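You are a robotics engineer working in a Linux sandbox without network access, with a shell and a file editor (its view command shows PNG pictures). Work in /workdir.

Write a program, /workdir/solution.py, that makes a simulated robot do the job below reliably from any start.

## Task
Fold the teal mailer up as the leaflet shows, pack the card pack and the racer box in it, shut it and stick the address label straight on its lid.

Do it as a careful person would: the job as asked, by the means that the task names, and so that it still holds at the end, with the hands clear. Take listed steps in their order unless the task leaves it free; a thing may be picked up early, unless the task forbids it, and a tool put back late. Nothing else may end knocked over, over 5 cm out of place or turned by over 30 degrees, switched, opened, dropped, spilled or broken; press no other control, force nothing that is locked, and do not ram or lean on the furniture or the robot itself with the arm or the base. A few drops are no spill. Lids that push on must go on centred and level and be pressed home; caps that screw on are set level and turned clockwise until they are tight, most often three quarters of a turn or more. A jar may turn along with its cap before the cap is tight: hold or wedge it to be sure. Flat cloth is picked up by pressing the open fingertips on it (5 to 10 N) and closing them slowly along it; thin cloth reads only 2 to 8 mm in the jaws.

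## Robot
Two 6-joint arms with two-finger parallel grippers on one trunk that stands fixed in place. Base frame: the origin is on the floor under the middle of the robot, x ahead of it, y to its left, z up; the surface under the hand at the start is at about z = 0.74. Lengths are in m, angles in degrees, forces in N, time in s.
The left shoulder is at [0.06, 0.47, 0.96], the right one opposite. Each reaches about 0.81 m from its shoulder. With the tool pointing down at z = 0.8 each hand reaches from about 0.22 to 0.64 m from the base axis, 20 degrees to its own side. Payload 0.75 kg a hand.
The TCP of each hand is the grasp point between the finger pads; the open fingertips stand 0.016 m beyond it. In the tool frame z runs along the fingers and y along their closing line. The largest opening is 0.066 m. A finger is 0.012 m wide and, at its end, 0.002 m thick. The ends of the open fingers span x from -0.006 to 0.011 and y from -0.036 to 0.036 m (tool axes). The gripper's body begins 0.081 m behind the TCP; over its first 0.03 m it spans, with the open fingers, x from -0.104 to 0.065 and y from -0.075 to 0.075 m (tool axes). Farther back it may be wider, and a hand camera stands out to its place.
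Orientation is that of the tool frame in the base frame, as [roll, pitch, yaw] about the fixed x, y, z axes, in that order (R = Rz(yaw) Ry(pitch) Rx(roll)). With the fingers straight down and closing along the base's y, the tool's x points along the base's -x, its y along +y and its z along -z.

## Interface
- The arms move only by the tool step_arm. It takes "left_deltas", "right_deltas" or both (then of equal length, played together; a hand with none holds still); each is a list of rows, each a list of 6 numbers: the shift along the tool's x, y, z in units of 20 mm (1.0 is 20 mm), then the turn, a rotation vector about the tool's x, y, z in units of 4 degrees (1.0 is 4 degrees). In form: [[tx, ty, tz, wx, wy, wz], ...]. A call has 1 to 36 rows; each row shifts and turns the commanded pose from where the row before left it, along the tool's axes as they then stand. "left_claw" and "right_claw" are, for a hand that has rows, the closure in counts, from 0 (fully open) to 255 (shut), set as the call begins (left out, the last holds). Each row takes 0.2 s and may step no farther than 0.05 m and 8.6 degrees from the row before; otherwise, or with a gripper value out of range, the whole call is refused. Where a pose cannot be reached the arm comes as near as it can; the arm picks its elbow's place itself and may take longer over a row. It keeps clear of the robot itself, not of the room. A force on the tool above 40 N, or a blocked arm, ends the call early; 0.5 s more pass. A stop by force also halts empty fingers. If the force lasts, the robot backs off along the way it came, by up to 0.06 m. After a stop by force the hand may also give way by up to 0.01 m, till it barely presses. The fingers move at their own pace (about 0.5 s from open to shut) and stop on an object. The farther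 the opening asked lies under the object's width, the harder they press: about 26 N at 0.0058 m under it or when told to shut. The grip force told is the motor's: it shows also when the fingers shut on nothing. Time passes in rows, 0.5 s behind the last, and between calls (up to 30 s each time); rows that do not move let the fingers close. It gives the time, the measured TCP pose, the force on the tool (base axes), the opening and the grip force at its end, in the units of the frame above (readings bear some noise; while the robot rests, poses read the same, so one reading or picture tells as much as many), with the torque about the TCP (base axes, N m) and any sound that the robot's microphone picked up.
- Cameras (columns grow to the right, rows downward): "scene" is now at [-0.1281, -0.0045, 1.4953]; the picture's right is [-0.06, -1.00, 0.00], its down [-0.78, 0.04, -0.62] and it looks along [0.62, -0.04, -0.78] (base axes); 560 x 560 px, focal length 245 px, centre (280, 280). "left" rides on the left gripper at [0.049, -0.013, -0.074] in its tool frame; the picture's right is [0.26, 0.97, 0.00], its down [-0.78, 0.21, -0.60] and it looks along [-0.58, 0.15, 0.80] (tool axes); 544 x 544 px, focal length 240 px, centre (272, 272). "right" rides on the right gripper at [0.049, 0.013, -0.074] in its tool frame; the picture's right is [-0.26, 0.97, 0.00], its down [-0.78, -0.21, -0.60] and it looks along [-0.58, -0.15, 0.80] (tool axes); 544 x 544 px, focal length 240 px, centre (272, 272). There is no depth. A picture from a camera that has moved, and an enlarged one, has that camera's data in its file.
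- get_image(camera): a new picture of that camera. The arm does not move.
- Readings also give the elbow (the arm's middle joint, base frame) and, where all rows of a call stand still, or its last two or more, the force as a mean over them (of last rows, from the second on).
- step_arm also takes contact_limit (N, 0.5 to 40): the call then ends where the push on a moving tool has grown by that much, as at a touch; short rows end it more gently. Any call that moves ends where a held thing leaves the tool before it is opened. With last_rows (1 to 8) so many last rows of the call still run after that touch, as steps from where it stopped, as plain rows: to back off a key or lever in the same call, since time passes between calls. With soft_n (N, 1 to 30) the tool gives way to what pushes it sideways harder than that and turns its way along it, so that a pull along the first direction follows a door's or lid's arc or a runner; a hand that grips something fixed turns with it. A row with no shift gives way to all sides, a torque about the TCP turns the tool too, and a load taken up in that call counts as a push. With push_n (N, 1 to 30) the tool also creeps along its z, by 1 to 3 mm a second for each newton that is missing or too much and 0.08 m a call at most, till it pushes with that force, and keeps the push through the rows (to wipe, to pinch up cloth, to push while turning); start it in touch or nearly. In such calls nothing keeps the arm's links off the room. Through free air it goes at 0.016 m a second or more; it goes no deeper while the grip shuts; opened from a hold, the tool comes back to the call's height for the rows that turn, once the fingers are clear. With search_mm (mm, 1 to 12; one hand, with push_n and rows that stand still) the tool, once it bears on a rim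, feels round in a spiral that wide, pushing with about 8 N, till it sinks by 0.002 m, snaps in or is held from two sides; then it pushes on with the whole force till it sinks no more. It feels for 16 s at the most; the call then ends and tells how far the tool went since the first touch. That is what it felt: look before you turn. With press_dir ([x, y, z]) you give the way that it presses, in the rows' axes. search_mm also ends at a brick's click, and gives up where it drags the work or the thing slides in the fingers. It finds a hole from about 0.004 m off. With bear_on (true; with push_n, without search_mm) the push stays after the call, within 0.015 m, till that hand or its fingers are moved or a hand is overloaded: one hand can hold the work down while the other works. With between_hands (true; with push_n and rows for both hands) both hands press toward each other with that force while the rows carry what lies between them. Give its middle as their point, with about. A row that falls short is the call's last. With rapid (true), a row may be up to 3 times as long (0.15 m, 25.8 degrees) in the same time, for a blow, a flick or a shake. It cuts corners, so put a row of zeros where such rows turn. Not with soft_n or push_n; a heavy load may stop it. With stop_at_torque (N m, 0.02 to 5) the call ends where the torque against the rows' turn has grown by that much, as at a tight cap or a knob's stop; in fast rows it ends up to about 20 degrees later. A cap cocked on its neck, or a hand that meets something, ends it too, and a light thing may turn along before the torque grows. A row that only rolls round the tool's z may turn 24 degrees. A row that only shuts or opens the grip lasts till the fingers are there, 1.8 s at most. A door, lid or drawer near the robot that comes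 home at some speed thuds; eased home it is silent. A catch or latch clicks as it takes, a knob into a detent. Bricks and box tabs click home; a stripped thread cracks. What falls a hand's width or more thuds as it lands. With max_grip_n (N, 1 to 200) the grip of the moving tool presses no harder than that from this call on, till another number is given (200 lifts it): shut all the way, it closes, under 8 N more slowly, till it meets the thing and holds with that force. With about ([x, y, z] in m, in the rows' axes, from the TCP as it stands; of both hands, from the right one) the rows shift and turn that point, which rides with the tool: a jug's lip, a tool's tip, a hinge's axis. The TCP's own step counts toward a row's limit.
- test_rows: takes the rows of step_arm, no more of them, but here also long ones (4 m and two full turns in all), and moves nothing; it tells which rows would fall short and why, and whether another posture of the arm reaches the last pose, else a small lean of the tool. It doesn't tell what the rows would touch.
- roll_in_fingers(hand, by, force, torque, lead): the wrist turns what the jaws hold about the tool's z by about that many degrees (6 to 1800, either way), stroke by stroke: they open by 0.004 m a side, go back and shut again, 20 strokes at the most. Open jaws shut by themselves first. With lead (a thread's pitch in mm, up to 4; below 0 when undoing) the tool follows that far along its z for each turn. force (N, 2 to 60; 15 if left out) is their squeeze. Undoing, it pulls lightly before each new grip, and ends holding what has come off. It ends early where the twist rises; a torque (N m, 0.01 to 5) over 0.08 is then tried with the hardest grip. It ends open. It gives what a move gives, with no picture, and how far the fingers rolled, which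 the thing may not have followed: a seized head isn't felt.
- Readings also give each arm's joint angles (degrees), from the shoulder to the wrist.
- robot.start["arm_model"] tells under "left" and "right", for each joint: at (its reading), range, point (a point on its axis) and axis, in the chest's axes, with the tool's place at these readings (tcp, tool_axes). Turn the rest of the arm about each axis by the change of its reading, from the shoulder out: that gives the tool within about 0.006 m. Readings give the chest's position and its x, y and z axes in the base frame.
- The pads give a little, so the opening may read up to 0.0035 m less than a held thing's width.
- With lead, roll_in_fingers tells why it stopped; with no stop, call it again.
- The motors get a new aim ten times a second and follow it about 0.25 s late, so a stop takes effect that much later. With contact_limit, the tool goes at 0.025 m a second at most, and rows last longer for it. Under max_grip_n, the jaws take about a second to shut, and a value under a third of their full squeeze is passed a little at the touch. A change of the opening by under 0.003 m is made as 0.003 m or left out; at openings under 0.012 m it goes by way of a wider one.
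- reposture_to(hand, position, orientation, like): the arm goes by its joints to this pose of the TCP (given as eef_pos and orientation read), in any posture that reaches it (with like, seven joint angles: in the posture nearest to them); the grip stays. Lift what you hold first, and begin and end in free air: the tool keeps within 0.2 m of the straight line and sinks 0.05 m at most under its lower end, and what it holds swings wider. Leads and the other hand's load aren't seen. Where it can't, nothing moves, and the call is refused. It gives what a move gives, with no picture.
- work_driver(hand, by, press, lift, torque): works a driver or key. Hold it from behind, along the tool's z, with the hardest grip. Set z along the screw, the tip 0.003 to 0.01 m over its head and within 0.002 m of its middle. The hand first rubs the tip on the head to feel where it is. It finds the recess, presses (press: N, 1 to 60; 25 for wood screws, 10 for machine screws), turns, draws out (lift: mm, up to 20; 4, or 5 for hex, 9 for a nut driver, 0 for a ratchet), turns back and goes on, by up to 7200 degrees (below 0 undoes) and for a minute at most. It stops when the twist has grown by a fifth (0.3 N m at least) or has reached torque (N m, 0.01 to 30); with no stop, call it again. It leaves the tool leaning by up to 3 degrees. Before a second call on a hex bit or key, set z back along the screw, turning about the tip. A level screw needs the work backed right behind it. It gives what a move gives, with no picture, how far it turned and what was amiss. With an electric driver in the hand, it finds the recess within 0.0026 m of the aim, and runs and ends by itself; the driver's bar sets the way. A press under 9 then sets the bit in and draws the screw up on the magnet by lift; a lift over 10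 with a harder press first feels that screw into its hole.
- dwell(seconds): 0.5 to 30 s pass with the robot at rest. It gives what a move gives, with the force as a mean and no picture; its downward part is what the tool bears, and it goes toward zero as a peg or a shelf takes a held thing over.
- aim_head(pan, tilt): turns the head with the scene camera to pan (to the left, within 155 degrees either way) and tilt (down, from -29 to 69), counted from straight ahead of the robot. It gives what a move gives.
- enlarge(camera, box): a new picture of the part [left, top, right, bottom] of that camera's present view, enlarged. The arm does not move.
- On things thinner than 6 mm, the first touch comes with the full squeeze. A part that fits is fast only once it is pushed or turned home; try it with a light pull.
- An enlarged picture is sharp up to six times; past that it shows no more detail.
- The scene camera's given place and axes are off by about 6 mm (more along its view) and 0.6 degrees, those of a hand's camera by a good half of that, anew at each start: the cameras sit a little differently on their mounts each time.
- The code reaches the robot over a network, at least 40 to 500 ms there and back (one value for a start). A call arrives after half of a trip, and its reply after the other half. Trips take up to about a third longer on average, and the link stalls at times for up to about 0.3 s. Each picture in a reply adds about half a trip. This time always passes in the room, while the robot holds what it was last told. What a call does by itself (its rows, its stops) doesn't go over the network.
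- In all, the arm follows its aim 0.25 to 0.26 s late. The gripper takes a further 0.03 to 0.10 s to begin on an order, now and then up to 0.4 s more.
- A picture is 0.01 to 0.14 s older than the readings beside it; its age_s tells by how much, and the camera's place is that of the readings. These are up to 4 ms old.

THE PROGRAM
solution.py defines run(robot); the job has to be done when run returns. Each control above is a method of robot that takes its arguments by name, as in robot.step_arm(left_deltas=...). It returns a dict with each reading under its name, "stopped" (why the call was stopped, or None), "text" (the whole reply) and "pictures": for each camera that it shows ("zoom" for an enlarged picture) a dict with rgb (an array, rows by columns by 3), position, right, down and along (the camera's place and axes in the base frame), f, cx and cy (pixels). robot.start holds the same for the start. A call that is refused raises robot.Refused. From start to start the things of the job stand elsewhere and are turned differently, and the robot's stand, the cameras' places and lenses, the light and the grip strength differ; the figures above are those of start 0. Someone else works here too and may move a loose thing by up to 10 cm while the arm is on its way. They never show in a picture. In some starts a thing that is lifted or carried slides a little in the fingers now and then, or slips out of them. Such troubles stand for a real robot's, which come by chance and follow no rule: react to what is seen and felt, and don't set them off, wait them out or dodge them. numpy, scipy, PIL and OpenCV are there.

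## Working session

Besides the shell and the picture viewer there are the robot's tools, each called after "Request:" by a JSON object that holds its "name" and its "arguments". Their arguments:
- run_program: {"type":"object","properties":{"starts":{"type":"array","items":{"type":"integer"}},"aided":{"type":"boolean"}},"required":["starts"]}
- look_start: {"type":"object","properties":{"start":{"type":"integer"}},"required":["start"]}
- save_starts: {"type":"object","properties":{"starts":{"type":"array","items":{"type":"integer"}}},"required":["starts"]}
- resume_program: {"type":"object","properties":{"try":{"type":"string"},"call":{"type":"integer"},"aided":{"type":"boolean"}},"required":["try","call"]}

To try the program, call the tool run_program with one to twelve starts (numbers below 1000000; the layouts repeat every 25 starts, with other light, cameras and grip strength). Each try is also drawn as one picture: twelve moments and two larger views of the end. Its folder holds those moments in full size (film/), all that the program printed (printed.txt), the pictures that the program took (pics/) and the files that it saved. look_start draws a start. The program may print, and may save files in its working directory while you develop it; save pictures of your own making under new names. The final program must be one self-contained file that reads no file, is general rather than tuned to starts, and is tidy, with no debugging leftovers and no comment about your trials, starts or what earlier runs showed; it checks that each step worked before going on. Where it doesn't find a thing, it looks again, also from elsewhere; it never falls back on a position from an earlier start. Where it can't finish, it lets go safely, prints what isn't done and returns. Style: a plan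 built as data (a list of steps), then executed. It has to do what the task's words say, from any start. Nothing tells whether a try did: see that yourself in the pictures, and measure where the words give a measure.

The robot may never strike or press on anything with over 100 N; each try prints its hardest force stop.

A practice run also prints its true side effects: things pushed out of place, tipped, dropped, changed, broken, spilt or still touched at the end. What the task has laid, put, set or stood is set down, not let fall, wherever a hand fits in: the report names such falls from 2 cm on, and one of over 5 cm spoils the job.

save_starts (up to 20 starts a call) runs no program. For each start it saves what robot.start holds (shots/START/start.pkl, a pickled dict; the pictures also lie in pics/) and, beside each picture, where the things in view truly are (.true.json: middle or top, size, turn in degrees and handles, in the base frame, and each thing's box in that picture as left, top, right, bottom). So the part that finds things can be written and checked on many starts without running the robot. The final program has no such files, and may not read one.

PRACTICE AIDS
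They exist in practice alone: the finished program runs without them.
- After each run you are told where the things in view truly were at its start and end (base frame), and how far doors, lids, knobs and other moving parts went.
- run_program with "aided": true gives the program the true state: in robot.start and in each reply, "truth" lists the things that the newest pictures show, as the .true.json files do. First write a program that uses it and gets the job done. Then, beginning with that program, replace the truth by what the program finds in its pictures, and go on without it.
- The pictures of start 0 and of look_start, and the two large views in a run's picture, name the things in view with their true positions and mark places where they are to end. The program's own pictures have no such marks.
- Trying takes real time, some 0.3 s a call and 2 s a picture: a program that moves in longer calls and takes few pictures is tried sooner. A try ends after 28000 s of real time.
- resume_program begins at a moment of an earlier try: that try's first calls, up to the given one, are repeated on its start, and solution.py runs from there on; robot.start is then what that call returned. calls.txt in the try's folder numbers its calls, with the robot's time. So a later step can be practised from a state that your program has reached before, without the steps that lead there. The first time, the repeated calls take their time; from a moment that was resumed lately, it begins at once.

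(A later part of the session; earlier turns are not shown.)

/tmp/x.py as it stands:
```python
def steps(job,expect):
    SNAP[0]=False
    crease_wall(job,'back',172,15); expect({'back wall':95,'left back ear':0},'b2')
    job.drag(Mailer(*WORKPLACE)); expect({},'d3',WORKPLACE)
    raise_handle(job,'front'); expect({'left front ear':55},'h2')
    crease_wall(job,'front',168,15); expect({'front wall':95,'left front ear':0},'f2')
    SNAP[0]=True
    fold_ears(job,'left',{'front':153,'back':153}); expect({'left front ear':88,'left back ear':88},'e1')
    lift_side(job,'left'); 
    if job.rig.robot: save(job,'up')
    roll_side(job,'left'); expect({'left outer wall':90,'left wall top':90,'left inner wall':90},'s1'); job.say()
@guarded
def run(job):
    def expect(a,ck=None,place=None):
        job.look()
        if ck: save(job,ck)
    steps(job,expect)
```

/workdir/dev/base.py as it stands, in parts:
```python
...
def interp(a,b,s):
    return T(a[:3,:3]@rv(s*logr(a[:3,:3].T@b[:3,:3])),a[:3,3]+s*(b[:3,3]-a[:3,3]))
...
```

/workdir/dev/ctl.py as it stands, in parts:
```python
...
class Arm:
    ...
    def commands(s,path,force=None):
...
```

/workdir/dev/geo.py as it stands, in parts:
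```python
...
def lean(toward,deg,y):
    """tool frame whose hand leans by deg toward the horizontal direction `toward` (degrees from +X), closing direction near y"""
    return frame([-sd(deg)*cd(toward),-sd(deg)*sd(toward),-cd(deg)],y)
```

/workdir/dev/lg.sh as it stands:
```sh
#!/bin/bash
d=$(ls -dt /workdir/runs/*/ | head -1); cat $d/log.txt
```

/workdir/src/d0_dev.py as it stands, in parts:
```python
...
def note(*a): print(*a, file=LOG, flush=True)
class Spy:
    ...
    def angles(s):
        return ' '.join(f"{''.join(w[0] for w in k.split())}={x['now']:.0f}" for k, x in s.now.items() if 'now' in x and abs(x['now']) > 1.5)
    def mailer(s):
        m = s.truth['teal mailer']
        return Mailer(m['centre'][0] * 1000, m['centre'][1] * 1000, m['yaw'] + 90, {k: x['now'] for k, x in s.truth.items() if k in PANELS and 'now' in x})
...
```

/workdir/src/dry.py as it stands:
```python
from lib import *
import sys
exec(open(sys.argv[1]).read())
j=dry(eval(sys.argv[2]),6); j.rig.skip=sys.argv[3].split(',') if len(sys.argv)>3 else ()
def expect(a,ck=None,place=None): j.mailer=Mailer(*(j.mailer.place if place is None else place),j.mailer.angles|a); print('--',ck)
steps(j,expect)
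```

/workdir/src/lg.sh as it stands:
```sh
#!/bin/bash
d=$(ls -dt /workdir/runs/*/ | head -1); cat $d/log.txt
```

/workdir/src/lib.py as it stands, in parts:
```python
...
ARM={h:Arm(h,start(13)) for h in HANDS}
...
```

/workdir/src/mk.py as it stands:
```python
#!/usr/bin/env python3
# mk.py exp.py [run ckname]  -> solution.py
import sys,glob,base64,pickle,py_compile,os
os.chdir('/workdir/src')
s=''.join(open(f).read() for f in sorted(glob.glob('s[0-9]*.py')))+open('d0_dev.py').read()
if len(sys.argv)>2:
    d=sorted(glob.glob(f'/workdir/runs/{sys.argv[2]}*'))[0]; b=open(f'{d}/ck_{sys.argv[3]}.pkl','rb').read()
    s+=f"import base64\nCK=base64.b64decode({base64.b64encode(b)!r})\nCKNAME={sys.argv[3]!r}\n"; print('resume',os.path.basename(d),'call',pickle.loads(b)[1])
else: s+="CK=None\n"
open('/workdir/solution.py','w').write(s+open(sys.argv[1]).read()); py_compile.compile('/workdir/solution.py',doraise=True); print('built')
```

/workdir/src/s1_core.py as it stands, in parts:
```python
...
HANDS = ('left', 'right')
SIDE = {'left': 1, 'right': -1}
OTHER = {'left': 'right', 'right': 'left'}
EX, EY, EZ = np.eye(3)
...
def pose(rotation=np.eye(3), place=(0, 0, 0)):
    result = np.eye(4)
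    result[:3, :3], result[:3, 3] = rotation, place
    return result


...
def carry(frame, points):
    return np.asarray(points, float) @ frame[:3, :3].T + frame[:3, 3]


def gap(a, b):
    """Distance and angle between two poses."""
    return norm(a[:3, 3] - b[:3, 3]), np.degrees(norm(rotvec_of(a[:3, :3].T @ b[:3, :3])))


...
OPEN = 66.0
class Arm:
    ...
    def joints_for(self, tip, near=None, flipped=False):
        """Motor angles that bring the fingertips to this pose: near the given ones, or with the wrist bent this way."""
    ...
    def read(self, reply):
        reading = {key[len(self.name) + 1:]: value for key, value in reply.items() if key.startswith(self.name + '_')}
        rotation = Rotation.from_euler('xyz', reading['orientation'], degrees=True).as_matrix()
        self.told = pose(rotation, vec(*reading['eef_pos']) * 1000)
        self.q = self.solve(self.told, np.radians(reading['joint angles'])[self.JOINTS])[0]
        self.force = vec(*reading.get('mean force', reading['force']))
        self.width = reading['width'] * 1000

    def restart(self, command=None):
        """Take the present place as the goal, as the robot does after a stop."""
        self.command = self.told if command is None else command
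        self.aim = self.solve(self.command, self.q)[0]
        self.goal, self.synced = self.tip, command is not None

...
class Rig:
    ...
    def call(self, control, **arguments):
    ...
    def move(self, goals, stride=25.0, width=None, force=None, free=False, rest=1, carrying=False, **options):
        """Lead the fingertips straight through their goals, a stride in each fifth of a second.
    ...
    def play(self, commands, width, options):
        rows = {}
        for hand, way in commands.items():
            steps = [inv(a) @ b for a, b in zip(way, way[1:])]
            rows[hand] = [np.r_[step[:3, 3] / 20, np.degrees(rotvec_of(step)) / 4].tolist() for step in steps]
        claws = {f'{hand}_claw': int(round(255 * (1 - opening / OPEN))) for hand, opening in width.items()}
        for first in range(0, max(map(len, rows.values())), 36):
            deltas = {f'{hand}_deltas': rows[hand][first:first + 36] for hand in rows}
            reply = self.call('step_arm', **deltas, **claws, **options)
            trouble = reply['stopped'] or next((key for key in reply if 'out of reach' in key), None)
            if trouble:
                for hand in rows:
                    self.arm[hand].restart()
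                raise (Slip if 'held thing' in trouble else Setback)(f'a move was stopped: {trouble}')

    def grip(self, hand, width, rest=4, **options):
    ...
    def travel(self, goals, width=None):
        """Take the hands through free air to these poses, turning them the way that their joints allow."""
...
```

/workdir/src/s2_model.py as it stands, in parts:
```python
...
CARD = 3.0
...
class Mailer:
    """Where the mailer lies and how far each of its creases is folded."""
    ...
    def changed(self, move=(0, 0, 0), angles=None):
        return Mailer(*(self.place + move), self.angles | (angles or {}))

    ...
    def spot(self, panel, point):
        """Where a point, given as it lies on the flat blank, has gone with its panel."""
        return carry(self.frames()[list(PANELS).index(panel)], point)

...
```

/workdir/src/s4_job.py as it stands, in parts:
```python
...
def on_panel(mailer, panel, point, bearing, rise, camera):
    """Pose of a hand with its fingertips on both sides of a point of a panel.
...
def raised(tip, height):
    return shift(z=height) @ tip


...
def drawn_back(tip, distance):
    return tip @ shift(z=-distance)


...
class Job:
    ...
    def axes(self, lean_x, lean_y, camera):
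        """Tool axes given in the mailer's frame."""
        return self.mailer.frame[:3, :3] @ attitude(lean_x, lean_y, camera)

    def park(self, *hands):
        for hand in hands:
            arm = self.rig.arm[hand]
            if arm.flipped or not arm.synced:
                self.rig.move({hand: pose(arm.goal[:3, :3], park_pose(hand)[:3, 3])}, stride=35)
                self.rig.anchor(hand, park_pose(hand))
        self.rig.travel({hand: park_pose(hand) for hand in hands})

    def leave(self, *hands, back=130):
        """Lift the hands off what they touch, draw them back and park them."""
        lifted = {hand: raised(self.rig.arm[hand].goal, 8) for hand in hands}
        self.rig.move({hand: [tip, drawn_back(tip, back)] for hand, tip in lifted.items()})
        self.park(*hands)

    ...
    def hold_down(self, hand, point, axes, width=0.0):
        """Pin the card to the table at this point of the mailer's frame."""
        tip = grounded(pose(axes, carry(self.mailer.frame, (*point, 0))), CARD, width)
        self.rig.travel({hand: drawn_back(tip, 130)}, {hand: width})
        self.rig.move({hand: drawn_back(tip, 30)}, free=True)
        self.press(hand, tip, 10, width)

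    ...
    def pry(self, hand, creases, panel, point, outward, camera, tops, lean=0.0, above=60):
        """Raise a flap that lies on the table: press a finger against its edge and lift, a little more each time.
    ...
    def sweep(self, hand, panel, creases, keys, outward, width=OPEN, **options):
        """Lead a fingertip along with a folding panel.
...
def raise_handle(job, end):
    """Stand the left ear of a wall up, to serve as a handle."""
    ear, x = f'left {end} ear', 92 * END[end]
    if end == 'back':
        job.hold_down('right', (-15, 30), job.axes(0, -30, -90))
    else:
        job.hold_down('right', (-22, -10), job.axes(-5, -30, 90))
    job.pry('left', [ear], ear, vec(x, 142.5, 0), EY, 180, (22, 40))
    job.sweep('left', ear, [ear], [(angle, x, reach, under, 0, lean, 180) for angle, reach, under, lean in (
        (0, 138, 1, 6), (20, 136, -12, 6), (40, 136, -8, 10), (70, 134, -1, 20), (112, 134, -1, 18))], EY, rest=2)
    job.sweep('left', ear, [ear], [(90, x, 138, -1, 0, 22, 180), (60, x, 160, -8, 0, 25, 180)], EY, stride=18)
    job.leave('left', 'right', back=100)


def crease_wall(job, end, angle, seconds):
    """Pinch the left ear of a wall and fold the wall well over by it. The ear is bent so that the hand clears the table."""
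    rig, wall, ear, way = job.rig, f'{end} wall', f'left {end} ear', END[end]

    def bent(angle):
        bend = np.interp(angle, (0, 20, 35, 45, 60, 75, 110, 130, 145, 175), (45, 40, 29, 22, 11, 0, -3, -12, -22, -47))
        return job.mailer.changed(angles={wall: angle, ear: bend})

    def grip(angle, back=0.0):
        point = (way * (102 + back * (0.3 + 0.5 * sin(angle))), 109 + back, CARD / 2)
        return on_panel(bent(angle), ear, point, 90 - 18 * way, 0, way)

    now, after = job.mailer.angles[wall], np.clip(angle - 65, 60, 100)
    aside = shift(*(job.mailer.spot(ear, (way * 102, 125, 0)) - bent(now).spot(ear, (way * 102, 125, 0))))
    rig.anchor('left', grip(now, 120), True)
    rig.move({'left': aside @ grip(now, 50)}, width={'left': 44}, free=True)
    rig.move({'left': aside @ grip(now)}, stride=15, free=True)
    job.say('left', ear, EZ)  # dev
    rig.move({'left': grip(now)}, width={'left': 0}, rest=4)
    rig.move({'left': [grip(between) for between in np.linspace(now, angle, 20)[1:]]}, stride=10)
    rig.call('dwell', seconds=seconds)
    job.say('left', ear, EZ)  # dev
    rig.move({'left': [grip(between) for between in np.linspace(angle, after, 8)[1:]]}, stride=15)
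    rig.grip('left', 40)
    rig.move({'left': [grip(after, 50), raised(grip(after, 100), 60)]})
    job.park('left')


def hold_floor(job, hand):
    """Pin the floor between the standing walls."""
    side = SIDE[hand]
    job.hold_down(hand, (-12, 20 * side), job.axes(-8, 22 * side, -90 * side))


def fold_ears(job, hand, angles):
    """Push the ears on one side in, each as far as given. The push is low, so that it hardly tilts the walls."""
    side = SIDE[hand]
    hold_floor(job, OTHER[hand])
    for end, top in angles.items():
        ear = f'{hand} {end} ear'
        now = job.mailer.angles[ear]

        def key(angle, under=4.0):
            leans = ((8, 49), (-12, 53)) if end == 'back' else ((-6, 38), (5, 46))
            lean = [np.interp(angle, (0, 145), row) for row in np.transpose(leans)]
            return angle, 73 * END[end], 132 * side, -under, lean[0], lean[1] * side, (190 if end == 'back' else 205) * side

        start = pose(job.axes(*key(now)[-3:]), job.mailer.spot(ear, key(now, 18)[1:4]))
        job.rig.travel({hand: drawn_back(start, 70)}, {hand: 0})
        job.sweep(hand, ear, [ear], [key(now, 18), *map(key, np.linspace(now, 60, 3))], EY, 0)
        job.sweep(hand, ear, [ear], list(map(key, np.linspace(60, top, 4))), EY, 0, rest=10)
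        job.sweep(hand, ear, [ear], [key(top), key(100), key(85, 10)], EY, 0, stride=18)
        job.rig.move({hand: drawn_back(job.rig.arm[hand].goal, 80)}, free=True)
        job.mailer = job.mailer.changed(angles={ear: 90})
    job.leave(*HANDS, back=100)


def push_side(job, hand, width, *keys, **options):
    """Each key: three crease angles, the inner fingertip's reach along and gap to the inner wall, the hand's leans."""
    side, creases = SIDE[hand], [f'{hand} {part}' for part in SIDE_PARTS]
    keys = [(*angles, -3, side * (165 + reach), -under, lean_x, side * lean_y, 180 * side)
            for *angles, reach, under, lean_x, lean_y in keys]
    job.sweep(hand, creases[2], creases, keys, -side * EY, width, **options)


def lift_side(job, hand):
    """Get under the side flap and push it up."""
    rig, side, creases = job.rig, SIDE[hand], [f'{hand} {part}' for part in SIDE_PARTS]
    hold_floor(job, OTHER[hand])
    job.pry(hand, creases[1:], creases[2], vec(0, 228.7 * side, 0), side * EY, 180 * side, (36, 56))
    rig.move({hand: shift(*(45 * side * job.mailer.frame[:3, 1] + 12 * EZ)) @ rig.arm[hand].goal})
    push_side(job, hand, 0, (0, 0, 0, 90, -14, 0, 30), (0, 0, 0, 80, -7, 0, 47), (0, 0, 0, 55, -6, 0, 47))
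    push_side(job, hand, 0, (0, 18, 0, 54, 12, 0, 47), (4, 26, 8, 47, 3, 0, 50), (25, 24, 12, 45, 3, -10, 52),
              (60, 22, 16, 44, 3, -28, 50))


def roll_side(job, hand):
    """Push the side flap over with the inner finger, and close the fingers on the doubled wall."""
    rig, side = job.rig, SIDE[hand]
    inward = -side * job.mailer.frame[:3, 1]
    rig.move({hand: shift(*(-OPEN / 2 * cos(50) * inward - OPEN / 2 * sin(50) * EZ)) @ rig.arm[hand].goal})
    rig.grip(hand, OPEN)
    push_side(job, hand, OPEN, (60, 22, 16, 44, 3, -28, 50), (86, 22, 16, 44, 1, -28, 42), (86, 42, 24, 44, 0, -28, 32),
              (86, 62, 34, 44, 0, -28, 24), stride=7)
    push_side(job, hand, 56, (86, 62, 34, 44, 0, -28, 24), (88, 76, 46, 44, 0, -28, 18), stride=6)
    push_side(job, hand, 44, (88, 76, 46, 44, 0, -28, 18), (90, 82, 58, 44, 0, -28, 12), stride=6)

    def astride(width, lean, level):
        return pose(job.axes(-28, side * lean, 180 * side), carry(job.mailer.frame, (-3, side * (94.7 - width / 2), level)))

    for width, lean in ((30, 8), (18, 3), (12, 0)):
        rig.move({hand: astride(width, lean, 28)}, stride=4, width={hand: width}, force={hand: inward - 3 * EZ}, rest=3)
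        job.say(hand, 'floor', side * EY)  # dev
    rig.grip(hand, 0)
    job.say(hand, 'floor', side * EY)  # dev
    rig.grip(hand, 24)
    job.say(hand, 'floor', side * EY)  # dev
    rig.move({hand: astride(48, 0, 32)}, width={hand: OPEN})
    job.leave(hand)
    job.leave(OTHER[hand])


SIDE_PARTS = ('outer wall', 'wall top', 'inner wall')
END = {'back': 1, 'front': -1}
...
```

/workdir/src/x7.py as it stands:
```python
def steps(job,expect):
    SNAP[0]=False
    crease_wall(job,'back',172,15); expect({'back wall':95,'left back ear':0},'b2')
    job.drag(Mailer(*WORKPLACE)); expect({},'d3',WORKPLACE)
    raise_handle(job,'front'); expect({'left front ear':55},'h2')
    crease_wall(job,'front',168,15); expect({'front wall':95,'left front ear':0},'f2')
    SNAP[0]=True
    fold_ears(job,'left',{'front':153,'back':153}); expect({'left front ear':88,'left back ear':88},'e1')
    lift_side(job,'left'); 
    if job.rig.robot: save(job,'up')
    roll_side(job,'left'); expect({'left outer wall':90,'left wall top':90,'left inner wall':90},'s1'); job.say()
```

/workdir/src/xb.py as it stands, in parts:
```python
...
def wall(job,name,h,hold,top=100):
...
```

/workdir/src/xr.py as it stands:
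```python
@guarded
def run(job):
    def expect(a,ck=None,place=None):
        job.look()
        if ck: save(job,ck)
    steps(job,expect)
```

```bash
cd /workdir/src; python3 - <<'E'
s=open('s4_job.py').read()
a=s.index("def hold_floor(job, hand):"); b=s.index("def fold_ears(")
s=s[:a]+'''def hold_box(job, hand):
    """Pinch the front wall and press it on the table."""
    rig, side = job.rig, SIDE[hand]
    upright = job.mailer.changed(angles={'front wall': 90})
    tip = pose(job.axes(0, 15 * side, -90 * side), upright.spot('front wall', (-94, 45 * side, CARD / 2)))
    rig.travel({hand: drawn_back(tip, 90)}, {hand: 40})
    rig.move({hand: tip}, stride=15, free=True)
    rig.grip(hand, 0)
    rig.move({hand: tip}, force={hand: -8 * EZ})


def let_go(job, hand):
    job.rig.move({hand: job.rig.arm[hand].goal})
    job.rig.grip(hand, 30)
    job.leave(hand, back=80)


'''+s[b:]
s=s.replace("hold_floor(job, OTHER[hand])","hold_box(job, OTHER[hand])")
s=s.replace("""        job.mailer = job.mailer.changed(angles={ear: 90})
    job.leave(*HANDS, back=100)
""","""        job.mailer = job.mailer.changed(angles={ear: 90})
    job.park(hand)
    let_go(job, OTHER[hand])
""")
s=s.replace("    job.leave(hand)\n    job.leave(OTHER[hand])\n","    job.leave(hand)\n    let_go(job, OTHER[hand])\n")
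a=s.index("def push_side("); b=s.index("def lift_side(")
s=s[:a]+'''def side_attitude(lean, side):
    """Leans and camera bearing of a hand at a side wall. The steeper it stands, the more it leans away from the lid."""
    return np.interp(lean, (0, 15, 28, 38, 47), (-33, -30, -18, -5, 0)), side * lean, 180 * side


def push_side(job, hand, width, *keys, **options):
    """Each key: three crease angles, the inner fingertip's reach along and gap to the inner wall, the hand's lean."""
    side, creases = SIDE[hand], [f'{hand} {part}' for part in SIDE_PARTS]
    keys = [(*angles, 4, side * (165 + reach), -under, *side_attitude(lean, side)) for *angles, reach, under, lean in keys]
    job.sweep(hand, creases[2], creases, keys, -side * EY, width, **options)


'''+s[b:]
a=s.index("    push_side(job, hand, 0, (0, 0, 0, 90"); b=s.index("def roll_side(")
s=s[:a]+'''    push_side(job, hand, 0, (0, 0, 0, 90, -14, 40), (0, 0, 0, 80, -7, 47), (0, 0, 0, 55, -6, 47))
    push_side(job, hand, 0, (0, 18, 0, 54, 12, 47), (4, 26, 8, 47, 3, 50), (25, 24, 12, 45, 3, 52), (60, 22, 16, 44, 3, 50))


'''+s[b:]
a=s.index("    push_side(job, hand, OPEN, (60, 22"); b=s.index("    for width, lean in ((30, 8)")
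s=s[:a]+'''    push_side(job, hand, OPEN, (60, 22, 16, 44, 3, 50), (86, 22, 16, 44, 1, 42), (86, 42, 24, 44, 0, 32),
              (86, 62, 34, 44, 0, 24), stride=7)
    push_side(job, hand, 56, (86, 62, 34, 44, 0, 24), (88, 76, 46, 44, 0, 17), stride=6)
    push_side(job, hand, 44, (88, 76, 46, 44, 0, 17), (90, 82, 58, 44, 0, 11), stride=6)

    def astride(width, lean, level):
        return pose(job.axes(*side_attitude(lean, side)), carry(job.mailer.frame, (4, side * (94.7 - width / 2), level)))

'''+s[b:]
s=s.replace("job.hold_down('right', (-22, -10), job.axes(-5, -30, 90))","job.hold_down('right', (-25, -15), job.axes(-16, -22, 90))")
open('s4_job.py','w').write(s)
E
sed -i "s/'back wall':95/'back wall':92/; s/'front wall':95/'front wall':92/" x7.py
python3 dry.py x7.py "Mailer(398,-2,-3,{'back wall':63,'left back ear':7})" lfe,rfe,lbe,rbe,floor,row,low,liw,lwt,riw,rwt,fw 2>&1 | tail -50
cat x7.py xr.py > /tmp/x.py; python3 mk.py /tmp/x.py 045 d2
```

```text
4 l.cube-liw=5
5 l.cube-liw=5
-- b2
12 r.d405-lid=5
13 r.d405-lid=5
14 r.d405-lid=5
15 r.d405-lid=5
-- d3
17 r.IK5=7
18 r.IK5=6
19 r.IK5=6
20 r.IK5=6
30 l.f--r.cube=9
32 r.IK5=6
-- h2
-- f2
52 l.rail-lw=1 l.f--lw=0 l.f--bw=3 l.f--lid=5
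53 l.f--bw=3 l.f--lid=5 l.f--lw=0 l.rail-lw=1
-- e1
78 l.d405-tf=5
79 l.rail-r.cube=24
80 l.rail-r.cube=22
81 l.rail-r.cube=4
82 l.f--r.cube=20 l.rail-r.cube=4
-- s1
resume 045_start13 call 116
built
```

```bash
cd /workdir/src; python3 - <<'E'
s=open('s4_job.py').read()
s=s.replace("((8, 49), (-12, 53))","((8, 49), (-24, 55))")
s=s.replace("job.axes(0, 15 * side, -90 * side), upright.spot('front wall', (-94, 45 * side, CARD / 2))","job.axes(0, 22 * side, -90 * side), upright.spot('front wall', (-94, 48 * side, CARD / 2))")
s=s.replace("astride(48, 0, 32)","astride(36, 0, 32)")
s=s.replace("job.hold_down('right', (-25, -15), job.axes(-16, -22, 90))","job.hold_down('right', (-25, -22), job.axes(-13, -28, 95))")
open('s4_job.py','w').write(s)
E
python3 dry.py x7.py "Mailer(398,-2,-3,{'back wall':63,'left back ear':7})" lfe,rfe,lbe,rbe,floor,row,low,liw,lwt,riw,rwt,fw 2>&1 | tail -50
cat x7.py xr.py > /tmp/x.py; python3 mk.py /tmp/x.py 045 d2
```

```text
4 l.cube-liw=5
5 l.cube-liw=5
-- b2
12 r.d405-lid=5
13 r.d405-lid=5
14 r.d405-lid=5
15 r.d405-lid=5
-- d3
30 l.f--r.cube=23
-- h2
-- f2
52 l.rail-lwt=5 l.rail-liw=5
53 l.rail-lwt=5 l.rail-liw=5
-- e1
78 l.d405-tf=5
-- s1
resume 045_start13 call 116
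built
```

Request:
{"name": "resume_program", "arguments": {"try": "045_start13", "call": 116, "aided": true}}

```text
start 13: the program ran to its end; ended at 278 s after 8 calls; force stops 0; side effects: none; picture: runs/056_start13/film.png
truly, at the start (base frame, m): teal mailer middle [0.348, 0.0, 0.741], turned -90.0 degrees; card pack middle [0.345, 0.323, 0.758], turned -6.0 degrees; teal mailer inside top [0.352, 0.0, 0.743], turned -90.0 degrees; racer box middle [0.365, 0.452, 0.76], turned -13.0 degrees; address label middle [0.278, -0.348, 0.815], turned -99.0 degrees; teal mailer right outer wall middle [0.347, -0.126, 0.741], turned to -0.0 degrees (shut 90.0, open 0.0); teal mailer left inner wall middle [0.348, 0.197, 0.741], turned to 0.0 degrees (shut 90.0, open 0.0); teal mailer right wall top middle [0.347, -0.162, 0.741], turned to 0.0 degrees (shut 90.0, open 0.0); teal mailer right front ear middle [0.26, -0.115, 0.741], turned to -0.0 degrees (shut 90.0, open 0.0); teal mailer left wall top middle [0.348, 0.162, 0.741], turned to 0.0 degrees (shut 90.0, open 0.0); teal mailer right back ear middle [0.435, -0.115, 0.741], turned to 0.0 degrees (shut 90.0, open 0.0); teal mailer right inner wall middle [0.347, -0.197, 0.741], turned to 0.0 degrees (shut 90.0, open 0.0); teal mailer left outer wall middle [0.348, 0.126, 0.741], turned to -0.0 degrees (shut 90.0, open 0.0); teal mailer front wall middle [0.259, 0.0, 0.741], turned to 0.0 degrees (shut 90.0, open 0.0); teal mailer back wall middle [0.437, 0.0, 0.741], turned to -0.0 degrees (shut 90.0, open 0.0); teal mailer left back ear middle [0.436, 0.115, 0.741], turned to 0.0 degrees (shut 90.0, open 0.0)
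truly, at the end (base frame, m): teal mailer middle [0.386, 0.006, 0.741], turned -105.0 degrees; card pack middle [0.345, 0.323, 0.758], turned -6.0 degrees; teal mailer inside top [0.39, 0.005, 0.743], turned -105.0 degrees; racer box middle [0.365, 0.452, 0.76], turned -13.0 degrees; address label middle [0.278, -0.348, 0.815], turned -99.0 degrees; teal mailer left back ear middle [0.468, 0.103, 0.773], turned to 2.9 degrees (shut 90.0, open 0.0); teal mailer left lid wing middle [0.465, 0.095, 0.862], turned to 0.0 degrees (shut 90.0, open 0.0); teal mailer left outer wall middle [0.419, 0.128, 0.742], turned to 0.1 degrees (shut 90.0, open 0.0); teal mailer left wall top middle [0.428, 0.162, 0.742], turned to 0.2 degrees (shut 90.0, open 0.0); teal mailer left inner wall middle [0.437, 0.196, 0.742], turned to 0.6 degrees (shut 90.0, open 0.0); teal mailer back wall middle [0.44, -0.008, 0.774], turned to 92.1 degrees (shut 90.0, open 0.0); teal mailer lid middle [0.437, -0.008, 0.861], turned to -0.4 degrees (shut 90.0, open 0.0); teal mailer left front ear middle [0.331, 0.14, 0.742], turned to 1.3 degrees (shut 90.0, open 0.0); teal mailer tuck flap middle [0.435, -0.007, 0.945], turned to -0.0 degrees (shut 90.0, open 0.0); teal mailer front wall middle [0.301, 0.029, 0.742], turned to 0.8 degrees (shut 90.0, open 0.0); label feeder middle [0.319, -0.355, 0.777], turned -99.0 degrees
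truly, parts that move: teal mailer right outer wall turns from 90 (shut) to 0 (open) degrees: -0 at the start, -0 to 0.1 on the way, 0 at the end; teal mailer left inner wall turns from 90 (shut) to 0 (open) degrees: 0 at the start, 0 to 4.7 on the way, 0.6 at the end; teal mailer right wall top turns from 90 (shut) to 0 (open) degrees: 0 at the start, 0 to 0 on the way, -0 at the end; teal mailer right front ear turns from 90 (shut) to 0 (open) degrees: -0 at the start, -0 to 0.1 on the way, 0.1 at the end; teal mailer left wall top turns from 90 (shut) to 0 (open) degrees: 0 at the start, 0 to 12.8 on the way, 0.2 at the end; teal mailer right back ear turns from 90 (shut) to 0 (open) degrees: 0 at the start, -51.3 to 0 on the way, -51.3 at the end; teal mailer right inner wall turns from 90 (shut) to 0 (open) degrees: 0 at the start, 0 to 0 on the way, -0 at the end; teal mailer left outer wall turns from 90 (shut) to 0 (open) degrees: -0 at the start, -0 to 10.6 on the way, 0.1 at the end
```

```bash
cd /workdir/src; ./lg.sh | cut -c1-160
```

```text
s00 lbe=6 bw=62 at [394.   0.  -4.] tip [102.5 107.4  20.8] F [-9.  4.  5.] w 43.7
s01 lbe=-51 low=11 lfe=10 bw=154 fw=2 rbe=-51 at [380.  -3. -12.] tip [102.5 112.5   4.1] F [ 5. -3.  3.] w 2.3
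NOTE 124 left hand out of reach, approached as far as the arm can : row 1 (row 1: the arm can't take that pose from this posture; short by 0.0 m and 4.0 degrees
tion.py", line 1061, in run
    steps(job,expect)
  File "solution.py", line 1047, in steps
    crease_wall(job,'back',172,15); expect({'back wall':92,'left back ear':0},'b2')
  File "solution.py", line 859, in crease_wall
    rig.grip('left', 40)
  File "solution.py", line 324, in grip
    self.play({hand: [self.arm[hand].command] * (rest + 1)}, {hand: width}, options)
  File "solution.py", line 321, in play
    raise (Slip if 'held thing' in trouble else Setback)(f'a move was stopped: {trouble}')
<run_path>.Setback: a move was stopped: left hand out of reach, approached as far as the arm can
```

```bash
cd /workdir/src; tail -9 ../runs/056*/calls.txt | cut -c1-200; cat > /tmp/t.py <<'E'
import sys; sys.path.insert(0,'/workdir/src')
from lib import *
for pl,end in (((394,0,-4),'back'),((415,0,-12),'front')):
  m=Mailer(*pl); way=END[end]; wall, ear = f'{end} wall', f'left {end} ear'; a=ARM['left']; q=None
  for angle in (0,30,62,80,90,100,110,130,150,160,172):
    bend = np.interp(angle, (0, 20, 35, 45, 60, 75, 110, 130, 145, 175), (45, 40, 29, 22, 11, 0, -3, -12, -22, -47))
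    G=on_panel(m.changed(angles={wall:angle,ear:bend}), ear, (way*102,109,1.5), 90 - 18 * way, 0, way)
    q=a.joints_for(G,q,True); print(end,angle,np.degrees(q).round())
E
python3 /tmp/t.py
```

```text
116 239.5 s get_image
117 243.5 s reposture_to
118 245.3 s step_arm
119 247.3 s step_arm
120 249.0 s step_arm
121 255.6 s step_arm
122 271.4 s dwell
123 275.5 s step_arm
124 277.5 s step_armTraceback (most recent call last):
  File "/tmp/t.py", line 8, in <module>
    q=a.joints_for(G,q,True); print(end,angle,np.degrees(q).round())
  File "/workdir/src/s1_core.py", line 194, in joints_for
    raise Setback(f'the {self.name} hand cannot reach {tip[:3, 3].round()}')
lib.Setback: the left hand cannot reach [503.  96. 755.]
```

```bash
cd /workdir/src; sed -i 's/(0,30,62,80/(62,80/' /tmp/t.py; python3 /tmp/t.py; grep -n "def solve" -A14 s1_core.py | head -5
```

```text
back 62 [ 21.  53.  88. -91. -64.  72.]
back 80 [ 21.  54.  88. -91. -68.  51.]
back 90 [ 21.  51.  93. -88. -66.  38.]
back 100 [ 22.  50.  97. -84. -65.  24.]
back 110 [ 23.  49. 101. -80. -63.  10.]
back 130 [ 24.  47. 104. -81. -60. -11.]
back 150 [ 27.  43. 106. -86. -50. -28.]
back 160 [ 30.  39. 108. -86. -41. -36.]
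back 172 [ 35.  36. 112. -80. -29. -50.]
front 62 [ 24.  44. 112. -88. -67.  -4.]
front 80 [ 23.  45. 111. -84. -68.  14.]
front 90 [ 23.  46. 108. -88. -69.  28.]
front 100 [ 22.  47. 103. -91. -70.  41.]
front 110 [ 22.  49.  99. -94. -71.  54.]
front 130 [ 22.  50.  96. -96. -68.  79.]
front 150 [  24.   48.   94. -105.  -61.  110.]
front 160 [  26.   48.   89. -115.  -60.  130.]
front 172 [  28.   51.   79. -128.  -64.  155.]
160:    def solve(self, target, q):
161-        """Joint angles near q that give this tool pose, and what they miss it by."""
162-        weights = vec(1, 1, 1, 200, 200, 200)
163-        for _ in range(60):
164-            frame, jacobian = self.chain(q)
```

```bash
cd /workdir/src; python3 - <<'E'
s=open('s4_job.py').read()
a=s.index("    rig.move({'left': [grip(between) for between in np.linspace(now, angle, 20)[1:]]}"); b=s.index("def hold_box(")
s=s[:a]+'''    rig.move({'left': [grip(between) for between in np.linspace(now, min(angle, 135), 16)[1:]]}, stride=10)
    if angle > 135:
        rig.travel({'right': drawn_back(thumb(135), 90)}, {'right': 0})
        rig.move({'right': thumb(128)}, free=True)
        down = np.linspace(135, angle, 6)
        rig.move({'left': list(map(grip, down)), 'right': list(map(thumb, down))}, stride=6, force={'right': -6 * EZ})
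    rig.call('dwell', seconds=seconds)
    job.say('right', wall, EZ)  # dev
    if angle > 135:
        rig.move({'left': list(map(grip, down[::-1])), 'right': list(map(thumb, down[::-1]))}, stride=10)
        job.leave('right', back=90)
    rig.move({'left': [grip(between) for between in np.linspace(min(angle, 135), after, 6)[1:]]}, stride=15)
    rig.grip('left', 40)
    rig.move({'left': [grip(after, 50), raised(grip(after, 100), 60)]})
    job.park('left')


'''+s[b:]
s=s.replace('''    now, after = job.mailer.angles[wall]''','''    def thumb(angle):
        return pose(job.axes(8 if end == 'back' else -25, -12, -180), bent(angle).spot(wall, (way * 104, -25, -2)))

    now, after = job.mailer.angles[wall]''')
open('s4_job.py','w').write(s)
s=open('s1_core.py').read()
s=s.replace('''            if trouble:
                for hand in rows:
                    self.arm[hand].restart()
''','''            if trouble:
                note('trouble', {hand: (np.degrees(self.arm[hand].q).round(), gap(self.arm[hand].told, commands[hand][min(first + 36, len(commands[hand]) - 1)])) for hand in rows})  # dev
                for hand in rows:
                    self.arm[hand].restart()
''')
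open('s1_core.py','w').write(s)
E
sed -i "s/'back',172,15/'back',160,10/; s/'front',168,15/'front',160,10/" x7.py
python3 dry.py x7.py "Mailer(398,-2,-3,{'back wall':63,'left back ear':7})" lfe,rfe,lbe,rbe,floor,row,low,liw,lwt,riw,rwt,fw 2>&1 | tail -50
cat x7.py xr.py > /tmp/x.py; python3 mk.py /tmp/x.py 045 d2
```

```text
4 l.cube-liw=5
6 r.d405-tf=0 r.d405-lid=0
7 r.d405-lid=0 r.d405-tf=0
8 r.d405-lid=0 r.d405-tf=0
9 r.d405-lid=0 r.d405-tf=0
11 l.cube-liw=5
-- b2
18 r.d405-lid=5
19 r.d405-lid=5
20 r.d405-lid=5
21 r.d405-lid=5
-- d3
36 l.f--r.cube=23
-- h2
46 r.d405-lid=4 r.d405-tf=5
47 r.d405-lid=4 r.d405-tf=5
-- f2
64 l.rail-lwt=5 l.rail-liw=5
65 l.rail-lwt=5 l.rail-liw=5
-- e1
90 l.d405-tf=5
-- s1
resume 045_start13 call 116
built
```

Request:
{"name": "resume_program", "arguments": {"try": "045_start13", "call": 116, "aided": true}}

```text
start 13: the program ran to its end; ended at 572 s after 184 calls; force stops 0; side effects: none; picture: runs/057_start13/film.png
truly, at the start (base frame, m): teal mailer middle [0.348, 0.0, 0.741], turned -90.0 degrees; card pack middle [0.345, 0.323, 0.758], turned -6.0 degrees; teal mailer inside top [0.352, 0.0, 0.743], turned -90.0 degrees; racer box middle [0.365, 0.452, 0.76], turned -13.0 degrees; address label middle [0.278, -0.348, 0.815], turned -99.0 degrees; teal mailer right outer wall middle [0.347, -0.126, 0.741], turned to -0.0 degrees (shut 90.0, open 0.0); teal mailer left inner wall middle [0.348, 0.197, 0.741], turned to 0.0 degrees (shut 90.0, open 0.0); teal mailer right wall top middle [0.347, -0.162, 0.741], turned to 0.0 degrees (shut 90.0, open 0.0); teal mailer right front ear middle [0.26, -0.115, 0.741], turned to -0.0 degrees (shut 90.0, open 0.0); teal mailer left wall top middle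 [0.348, 0.162, 0.741], turned to 0.0 degrees (shut 90.0, open 0.0); teal mailer right back ear middle [0.435, -0.115, 0.741], turned to 0.0 degrees (shut 90.0, open 0.0); teal mailer right inner wall middle [0.347, -0.197, 0.741], turned to 0.0 degrees (shut 90.0, open 0.0); teal mailer left outer wall middle [0.348, 0.126, 0.741], turned to -0.0 degrees (shut 90.0, open 0.0); teal mailer front wall middle [0.259, 0.0, 0.741], turned to 0.0 degrees (shut 90.0, open 0.0); teal mailer back wall middle [0.437, 0.0, 0.741], turned to -0.0 degrees (shut 90.0, open 0.0); teal mailer left back ear middle [0.436, 0.115, 0.741], turned to 0.0 degrees (shut 90.0, open 0.0)
truly, at the end (base frame, m): teal mailer middle [0.434, 0.004, 0.741], turned -97.0 degrees; card pack middle [0.345, 0.323, 0.758], turned -6.0 degrees; teal mailer inside top [0.438, 0.004, 0.743], turned -97.0 degrees; racer box middle [0.365, 0.452, 0.76], turned -13.0 degrees; address label middle [0.278, -0.348, 0.815], turned -99.0 degrees; label feeder middle [0.319, -0.355, 0.777], turned -99.0 degrees; teal mailer left wall top middle [0.45, 0.138, 0.795], turned to 36.9 degrees (shut 90.0, open 0.0); order board middle [0.355, 0.392, 0.744], turned -9.0 degrees; teal mailer right lid wing middle [0.497, -0.11, 0.86], turned to 0.0 degrees (shut 90.0, open 0.0); teal mailer left inner wall middle [0.447, 0.109, 0.811], turned to 68.9 degrees (shut 90.0, open 0.0); teal mailer right inner wall middle [0.411, -0.192, 0.742], turned to 0.0 degrees (shut 90.0, open 0.0); teal mailer left lid wing middle [0.522, 0.1, 0.86], turned to 0.0 degrees (shut 90.0, open 0.0); teal mailer right wall top middle [0.415, -0.157, 0.742], turned to 0.0 degrees (shut 90.0, open 0.0); teal mailer left front ear middle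 [0.412, 0.1, 0.774], turned to 84.0 degrees (shut 90.0, open 0.0); teal mailer left outer wall middle [0.448, 0.117, 0.767], turned to 50.6 degrees (shut 90.0, open 0.0); teal mailer right front ear middle [0.355, -0.101, 0.772], turned to -18.3 degrees (shut 90.0, open 0.0)
truly, parts that move: teal mailer right outer wall turns from 90 (shut) to 0 (open) degrees: -0 at the start, -0 to 1.7 on the way, 0.3 at the end; teal mailer left inner wall turns from 90 (shut) to 0 (open) degrees: 0 at the start, -0.2 to 119.8 on the way, 68.9 at the end; teal mailer right wall top turns from 90 (shut) to 0 (open) degrees: 0 at the start, 0 to 0 on the way, 0 at the end; teal mailer right front ear turns from 90 (shut) to 0 (open) degrees: -0 at the start, -36.6 to 0.1 on the way, -18.3 at the end; teal mailer left wall top turns from 90 (shut) to 0 (open) degrees: 0 at the start, -0.1 to 68.8 on the way, 36.9 at the end; teal mailer right back ear turns from 90 (shut) to 0 (open) degrees: 0 at the start, -35.3 to 0 on the way, -17.5 at the end; teal mailer right inner wall turns from 90 (shut) to 0 (open) degrees: 0 at the start, 0 to 0 on the way, 0 at the end; teal mailer left outer wall turns from 90 (shut) to 0 (open) degrees: -0 at the start, -0 to 90.4 on the way, 50.6 at the end
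```

```bash
cd /workdir/src; ./lg.sh | cut -c1-160
```

```text
s00 lbe=6 bw=62 at [394.   0.  -4.] tip [102.7 106.7  21.6] F [-9.  4.  5.] w 43.7
s01 lbe=-33 bw=150 rbe=-35 at [395.  -1.  -5.] tip [ 95.9 -27.8  -2.3] F [ 1. -1. 16.] w 0.0
look [390.   5. -10.] bw=89? lbe=4? rbe=-18 
== checkpoint b2 call 141 t 293.1
look [417.  -2. -14.] bw=85? lbe=4? rbe=-18 
== checkpoint d3 call 158 t 316.7
s02 lfe=20 bw=85 rbe=-18 at [417.  -1. -14.] tip [-91.3 142.1  -1.5] F [-0.  6. -6.] w 66.1
s03 lfe=4 bw=85 rbe=-18 at [417.  -1. -14.] tip [-90.  145.4  -4.1] F [-4.  4.  4.] w 65.7
s04 lfe=50 bw=85 rbe=-18 at [417.   0. -14.] tip [-89.9 137.5  -3.1] F [ 0.  2. -6.] w 66.1
s05 lfe=22 bw=85 rbe=-18 at [417.   0. -14.] tip [-92.4 140.1 -20.2] F [-0. -0.  7.] w 65.7
s06 lfe=111 bw=85 rbe=-18 at [417.   0. -14.] tip [-90.5 133.1  -0.1] F [-7.  9.  2.] w 65.7
s07 lfe=56 bw=85 rbe=-18 at [418.   0. -14.] tip [-91.7 158.6  -1.7] F [10. -8. -4.] w 65.7
look [417.   0. -14.] bw=85? lfe=56 lbe=4? rbe=-18 
== checkpoint h2 call 186 t 366.4
s08 lfe=56 lbe=4 bw=85 at [417.   0. -14.] tip [-102.3  113.9   25.6] F [-5.  5.  5.] w 43.7
s09 lfe=-34 fw=150 lbe=4 rfe=-37 bw=83 rbe=-18 at [425.  -1. -15.] tip [-91.  -25.3  -0.4] F [-8. -9. 15.] w 0.0
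look [431.   1.  -6.] fw=90? bw=83? lfe=5 lbe=4? rfe=-18 rbe=-18 
== checkpoint f2 call 210 t 426.2
s10 lfe=59 fw=90 rfe=-18 lbe=4 bw=83 at [430.   2.  -6.] tip [-71.4 132.5  -2.4] F [-9.  5.  4.] w 0.0
s11 lfe=149 fw=90 rfe=-18 lbe=4 bw=83 at [430.   2.  -6.] tip [-72.3 133.5  -5.5] F [10. -5. -7.] w 0.0
s12 lfe=83 fw=90 rfe=-18 lbe=4 bw=83 at [430.   2.  -6.] tip [-72.4 133.3  -7.2] F [11. -6. -8.] w 0.0
s13 lbe=56 fw=90 rfe=-18 lfe=83 bw=83 at [430.   2.  -6.] tip [ 73.6 130.8  -4.2] F [12. -4. -8.] w 0.0
s14 lbe=153 fw=90 rfe=-18 lfe=83 bw=78 at [430.   2.  -6.] tip [ 70.6 134.6  -4.5] F [-8.  6.  6.] w 0.0
s15 lbe=85 lfe=83 fw=90 rfe=-18 bw=78 at [430.   2.  -6.] tip [ 68.5 133.6  -9.6] F [-8.  4.  3.] w 0.0
look [430.   2.  -6.] fw=90? bw=78? lfe=83 lbe=85? rfe=-18 rbe=-18? 
== checkpoint e1 call 242 t 483.1
s16 liw=10 lwt=10 fw=90 rfe=-18 low=10 lbe=85 lfe=83 bw=78 at [429.  -2.  -7.] tip [ -1.5 225.8  -2.1] F [ 1.  4. -6.] w 66.1
s17 fw=90 rfe=-18 lfe=83 lbe=85 bw=78 rbe=-18 at [428.  -2.  -7.] tip [ -3.6 238.2  -0.1] F [ 1. -1.  6.] w 65.7
s18 liw=15 fw=90 rfe=-18 lwt=30 low=6 lbe=85 lfe=83 bw=78 at [429.  -5.  -7.] tip [ -0.3 228.4  -0.8] F [ 0.  4. -5.] w 66.1
s19 lwt=8 fw=90 rfe=-18 lfe=83 lbe=85 bw=78 rbe=-18 at [429.  -4.  -7.] tip [ -4.  238.4 -10.8] F [ 1. -0.  4.] w 65.7
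s20 fw=90 rfe=-18 lwt=8 bw=78 rbe=-18 lfe=83 lbe=85 at [429.  -4.  -7.] tip [  0.8 225.7  -3.7] F [-8.  3.  6.] w 0.0
s21 liw=9 fw=90 rfe=-18 lwt=23 low=56 lbe=85 lfe=87 bw=78 at [429.  -5.  -8.] tip [  1.5 211.2  -1. ] F [ 1.  2. -5.] w 0.0
== checkpoint up call 264 t 525.4
s22 lwt=66 liw=23 low=90 lbe=96 lfe=90 fw=90 rfe=-18 bw=78 at [429.  -5.  -7.] tip [  5.1 197.7  -1.5] F [ 2. -0.  6.] w 65.7
s23 lwt=69 low=90 liw=52 lfe=90 lbe=96 fw=90 rfe=-18 bw=79 at [429.  -5.  -7.] tip [  5.  201.7  -1.5] F [ 2. -0.  5.] w 56.2
s24 liw=72 low=88 lwt=68 lfe=89 lbe=89 fw=90 rfe=-18 bw=79 at [428.  -5.  -7.] tip [  5.  207.2  -1.2] F [-5.  7.  5.] w 44.5
s25 liw=92 low=89 lwt=63 lfe=89 lbe=89 fw=90 rfe=-18 bw=80 at [428.  -5.  -7.] tip [ 1.8 96.  25. ] F [-4.  6.  6.] w 28.1
STOP 275 stopped in row 5 (left hand): the held thing left the tool; the commanded pose is now the measured one
trouble {'left': (array([ 54.,  39.,  94., -48.,  30.,  87.]), (np.float64(4.9927726098131435), np.float64(0.12830260176564587)))}
s26 liw=108 low=90 lwt=61 lfe=90 lbe=89 fw=91 rfe=-18 bw=80 at [428.  -4.  -6.] tip [ 1.9 95.2 28.6] F [ -0.  -0. -10.] w 17.9
s27 liw=117 low=90 lwt=58 lfe=90 lbe=90 fw=91 rfe=-18 bw=81 at [429.  -4.  -7.] tip [ 0.8 94.9 31.5] F [-5.  8.  2.] w 12.2
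s28 liw=120 low=90 lwt=60 lfe=90 lbe=90 fw=91 rfe=-18 bw=81 at [429.  -4.  -7.] tip [ 2.  93.9 31.7] F [-4.  6.  2.] w 8.4
s29 liw=110 low=90 lwt=56 lfe=90 lbe=89 fw=90 rfe=-18 bw=81 at [429.  -4.  -6.] tip [  2.9 100.   31.9] F [ 1. -2.  0.] w 24.3
look [434.   4.  -7.] fw=87? bw=81? lfe=84 lbe=88? low=51 lwt=37 liw=69 rfe=-18 rbe=-18? 
== checkpoint s1 call 299 t 569.7
s30 lwt=37 liw=69 lfe=84 low=51 rfe=-18 at [434.   4.  -7.] tip [ -28.9 -285.4  230.6] F [ 9.  3. -2.] w 29.6
```

```bash
cd /workdir/src; python3 - <<'E'
s=open('s4_job.py').read()
s=s.replace("""stride=6, force={'right': -6 * EZ})
""","""stride=6, force={'right': -5 * EZ})
        for newtons in range(7, 20, 2):
            note('thumb', newtons, (rig.arm['right'].tip - thumb(angle))[:3, 3], rig.robot.angles() if rig.robot else '')  # dev
            if (rig.arm['right'].tip - thumb(angle))[2, 3] < 1:
                break
            rig.move({'right': thumb(angle)}, force={'right': -newtons * EZ})
""")
s=s.replace("(way * 104, -25, -2)","(way * 112, -25, -2)")
s=s.replace("(0, 20, 35, 45, 60, 75, 110, 130, 145, 175), (45, 40, 29, 22, 11, 0, -3, -12, -22, -47))","(0, 20, 35, 45, 60, 75, 110, 130, 145, 165), (45, 40, 29, 22, 11, 0, -3, -14, -30, -48))")
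s=s.replace("rig.move({hand: tip}, force={hand: -8 * EZ})","rig.move({hand: tip}, force={hand: -12 * EZ})")
s=s.replace('''def side_attitude(''','''def right_back_wall(job, hand):
    """Tip the back wall inwards by a wing, till its ears stand on the floor."""
    side = SIDE[hand]
    axes = job.axes(10, 45 * side, 180 * side)
    behind = pose(axes, job.mailer.spot(f'{hand} wing', (190, 112 * side, -18)))
    job.rig.travel({hand: drawn_back(behind, 70)}, {hand: 0})
    job.rig.move({hand: [behind, pose(axes, carry(job.mailer.frame, (46, 112 * side, 135)))]}, stride=12, rest=4)
    job.say(hand, 'floor', EZ)  # dev
    job.rig.move({hand: [behind, drawn_back(behind, 70)]}, stride=12)
    job.say(hand, 'floor', EZ)  # dev


def side_attitude(''')
s=s.replace("""    hold_box(job, OTHER[hand])
    job.pry(""","""    hold_box(job, OTHER[hand])
    right_back_wall(job, hand)
    job.pry(""")
open('s4_job.py','w').write(s)
E
sed -i "s/'back',160,10/'back',158,10/; s/'front',160,10/'front',158,10/" x7.py
python3 dry.py x7.py "Mailer(398,-2,-3,{'back wall':63,'left back ear':7})" lfe,rfe,lbe,rbe,floor,row,low,liw,lwt,riw,rwt,fw 2>&1 | grep -v thumb | tail -50
cat x7.py xr.py > /tmp/x.py; python3 mk.py /tmp/x.py 045 d2
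```

```text
4 l.cube-liw=5
6 r.d405-tf=0 r.d405-lid=0
7 r.d405-lid=0 r.d405-tf=0
8 r.d405-lid=0 r.d405-tf=0
9 r.d405-lid=0 r.d405-tf=0
11 l.cube-liw=5
-- b2
18 r.d405-lid=5
19 r.d405-lid=5
20 r.d405-lid=5
21 r.d405-lid=5
-- d3
36 l.f--r.cube=23
-- h2
46 r.d405-tf=0 r.d405-lid=0 r.d405-rw=4
47 r.d405-lid=0 r.d405-tf=0 r.d405-rw=4
-- f2
64 l.rail-lwt=5 l.rail-liw=5
65 l.rail-lwt=5 l.rail-liw=5
-- e1
75 l.f+-lw=0 l.f--lw=0
76 l.f+-lw=0 l.f--lw=0
93 l.d405-tf=5
-- s1
resume 045_start13 call 116
built
```

```bash
cd /workdir/src; sed -i "s/job.axes(8 if end == 'back' else -25, -12, -180)/job.axes(8 if end == 'back' else -34, -10, -180)/" s4_job.py
python3 dry.py x7.py "Mailer(398,-2,-3,{'back wall':63,'left back ear':7})" lfe,rfe,lbe,rbe,floor,row,low,liw,lwt,riw,rwt,fw 2>&1 | grep -v thumb | sed -n '/h2/,/f2/p'
cat x7.py xr.py > /tmp/x.py; python3 mk.py /tmp/x.py 045 d2
```

```text
-- h2
-- f2
resume 045_start13 call 116
built
```

Request:
{"name": "resume_program", "arguments": {"try": "045_start13", "call": 116, "aided": true}}

```text
start 13: the program ran to its end; ended at 589 s after 191 calls; force stops 0; side effects: none; picture: runs/058_start13/film.png
truly, at the start (base frame, m): teal mailer middle [0.348, 0.0, 0.741], turned -90.0 degrees; card pack middle [0.345, 0.323, 0.758], turned -6.0 degrees; teal mailer inside top [0.352, 0.0, 0.743], turned -90.0 degrees; racer box middle [0.365, 0.452, 0.76], turned -13.0 degrees; address label middle [0.278, -0.348, 0.815], turned -99.0 degrees; teal mailer right outer wall middle [0.347, -0.126, 0.741], turned to -0.0 degrees (shut 90.0, open 0.0); teal mailer left inner wall middle [0.348, 0.197, 0.741], turned to 0.0 degrees (shut 90.0, open 0.0); teal mailer right wall top middle [0.347, -0.162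, 0.741], turned to 0.0 degrees (shut 90.0, open 0.0); teal mailer right front ear middle [0.26, -0.115, 0.741], turned to -0.0 degrees (shut 90.0, open 0.0); teal mailer left wall top middle [0.348, 0.162, 0.741], turned to 0.0 degrees (shut 90.0, open 0.0); teal mailer right back ear middle [0.435, -0.115, 0.741], turned to 0.0 degrees (shut 90.0, open 0.0); teal mailer right inner wall middle [0.347, -0.197, 0.741], turned to 0.0 degrees (shut 90.0, open 0.0); teal mailer left outer wall middle [0.348, 0.126, 0.741], turned to -0.0 degrees (shut 90.0, open 0.0); teal mailer front wall middle [0.259, 0.0, 0.741], turned to 0.0 degrees (shut 90.0, open 0.0); teal mailer back wall middle [0.437, 0.0, 0.741], turned to -0.0 degrees (shut 90.0, open 0.0); teal mailer left back ear middle [0.436, 0.115, 0.741], turned to 0.0 degrees (shut 90.0, open 0.0)
truly, at the end (base frame, m): teal mailer middle [0.435, 0.004, 0.741], turned -99.0 degrees; card pack middle [0.345, 0.323, 0.758], turned -6.0 degrees; teal mailer inside top [0.439, 0.003, 0.743], turned -99.0 degrees; racer box middle [0.365, 0.452, 0.76], turned -13.0 degrees; address label middle [0.278, -0.348, 0.815], turned -99.0 degrees; label feeder middle [0.319, -0.355, 0.777], turned -99.0 degrees; teal mailer right lid wing middle [0.478, -0.11, 0.862], turned to 0.0 degrees (shut 90.0, open 0.0); order board middle [0.355, 0.392, 0.744], turned -9.0 degrees; teal mailer right inner wall middle [0.404, -0.19, 0.742], turned to 0.0 degrees (shut 90.0, open 0.0); teal mailer left lid wing middle [0.511, 0.099, 0.862], turned to 1.3 degrees (shut 90.0, open 0.0); teal mailer left wall top middle [0.45, 0.093, 0.807], turned to 79.0 degrees (shut 90.0, open 0.0); teal mailer right wall top middle [0.409, -0.156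, 0.742], turned to 0.1 degrees (shut 90.0, open 0.0); teal mailer left front ear middle [0.416, 0.098, 0.775], turned to 89.5 degrees (shut 90.0, open 0.0); teal mailer right front ear middle [0.351, -0.097, 0.772], turned to -19.1 degrees (shut 90.0, open 0.0); teal mailer left outer wall middle [0.45, 0.096, 0.774], turned to 89.6 degrees (shut 90.0, open 0.0); teal mailer right back ear middle [0.485, -0.118, 0.772], turned to -25.1 degrees (shut 90.0, open 0.0)
truly, parts that move: teal mailer right outer wall turns from 90 (shut) to 0 (open) degrees: -0 at the start, -0 to 1.7 on the way, 0.4 at the end; teal mailer left inner wall turns from 90 (shut) to 0 (open) degrees: 0 at the start, -0.2 to 108.3 on the way, 100.2 at the end; teal mailer right wall top turns from 90 (shut) to 0 (open) degrees: 0 at the start, -0.2 to 0.1 on the way, 0.1 at the end; teal mailer right front ear turns from 90 (shut) to 0 (open) degrees: -0 at the start, -38 to 0.4 on the way, -19.1 at the end; teal mailer left wall top turns from 90 (shut) to 0 (open) degrees: 0 at the start, -0.3 to 99.5 on the way, 79 at the end; teal mailer right back ear turns from 90 (shut) to 0 (open) degrees: 0 at the start, -47.2 to 0 on the way, -25.1 at the end; teal mailer right inner wall turns from 90 (shut) to 0 (open) degrees: 0 at the start, -0.2 to 0 on the way, 0 at the end; teal mailer left outer wall turns from 90 (shut) to 0 (open) degrees: -0 at the start, -0 to 90.4 on the way, 89.6 at the end
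```

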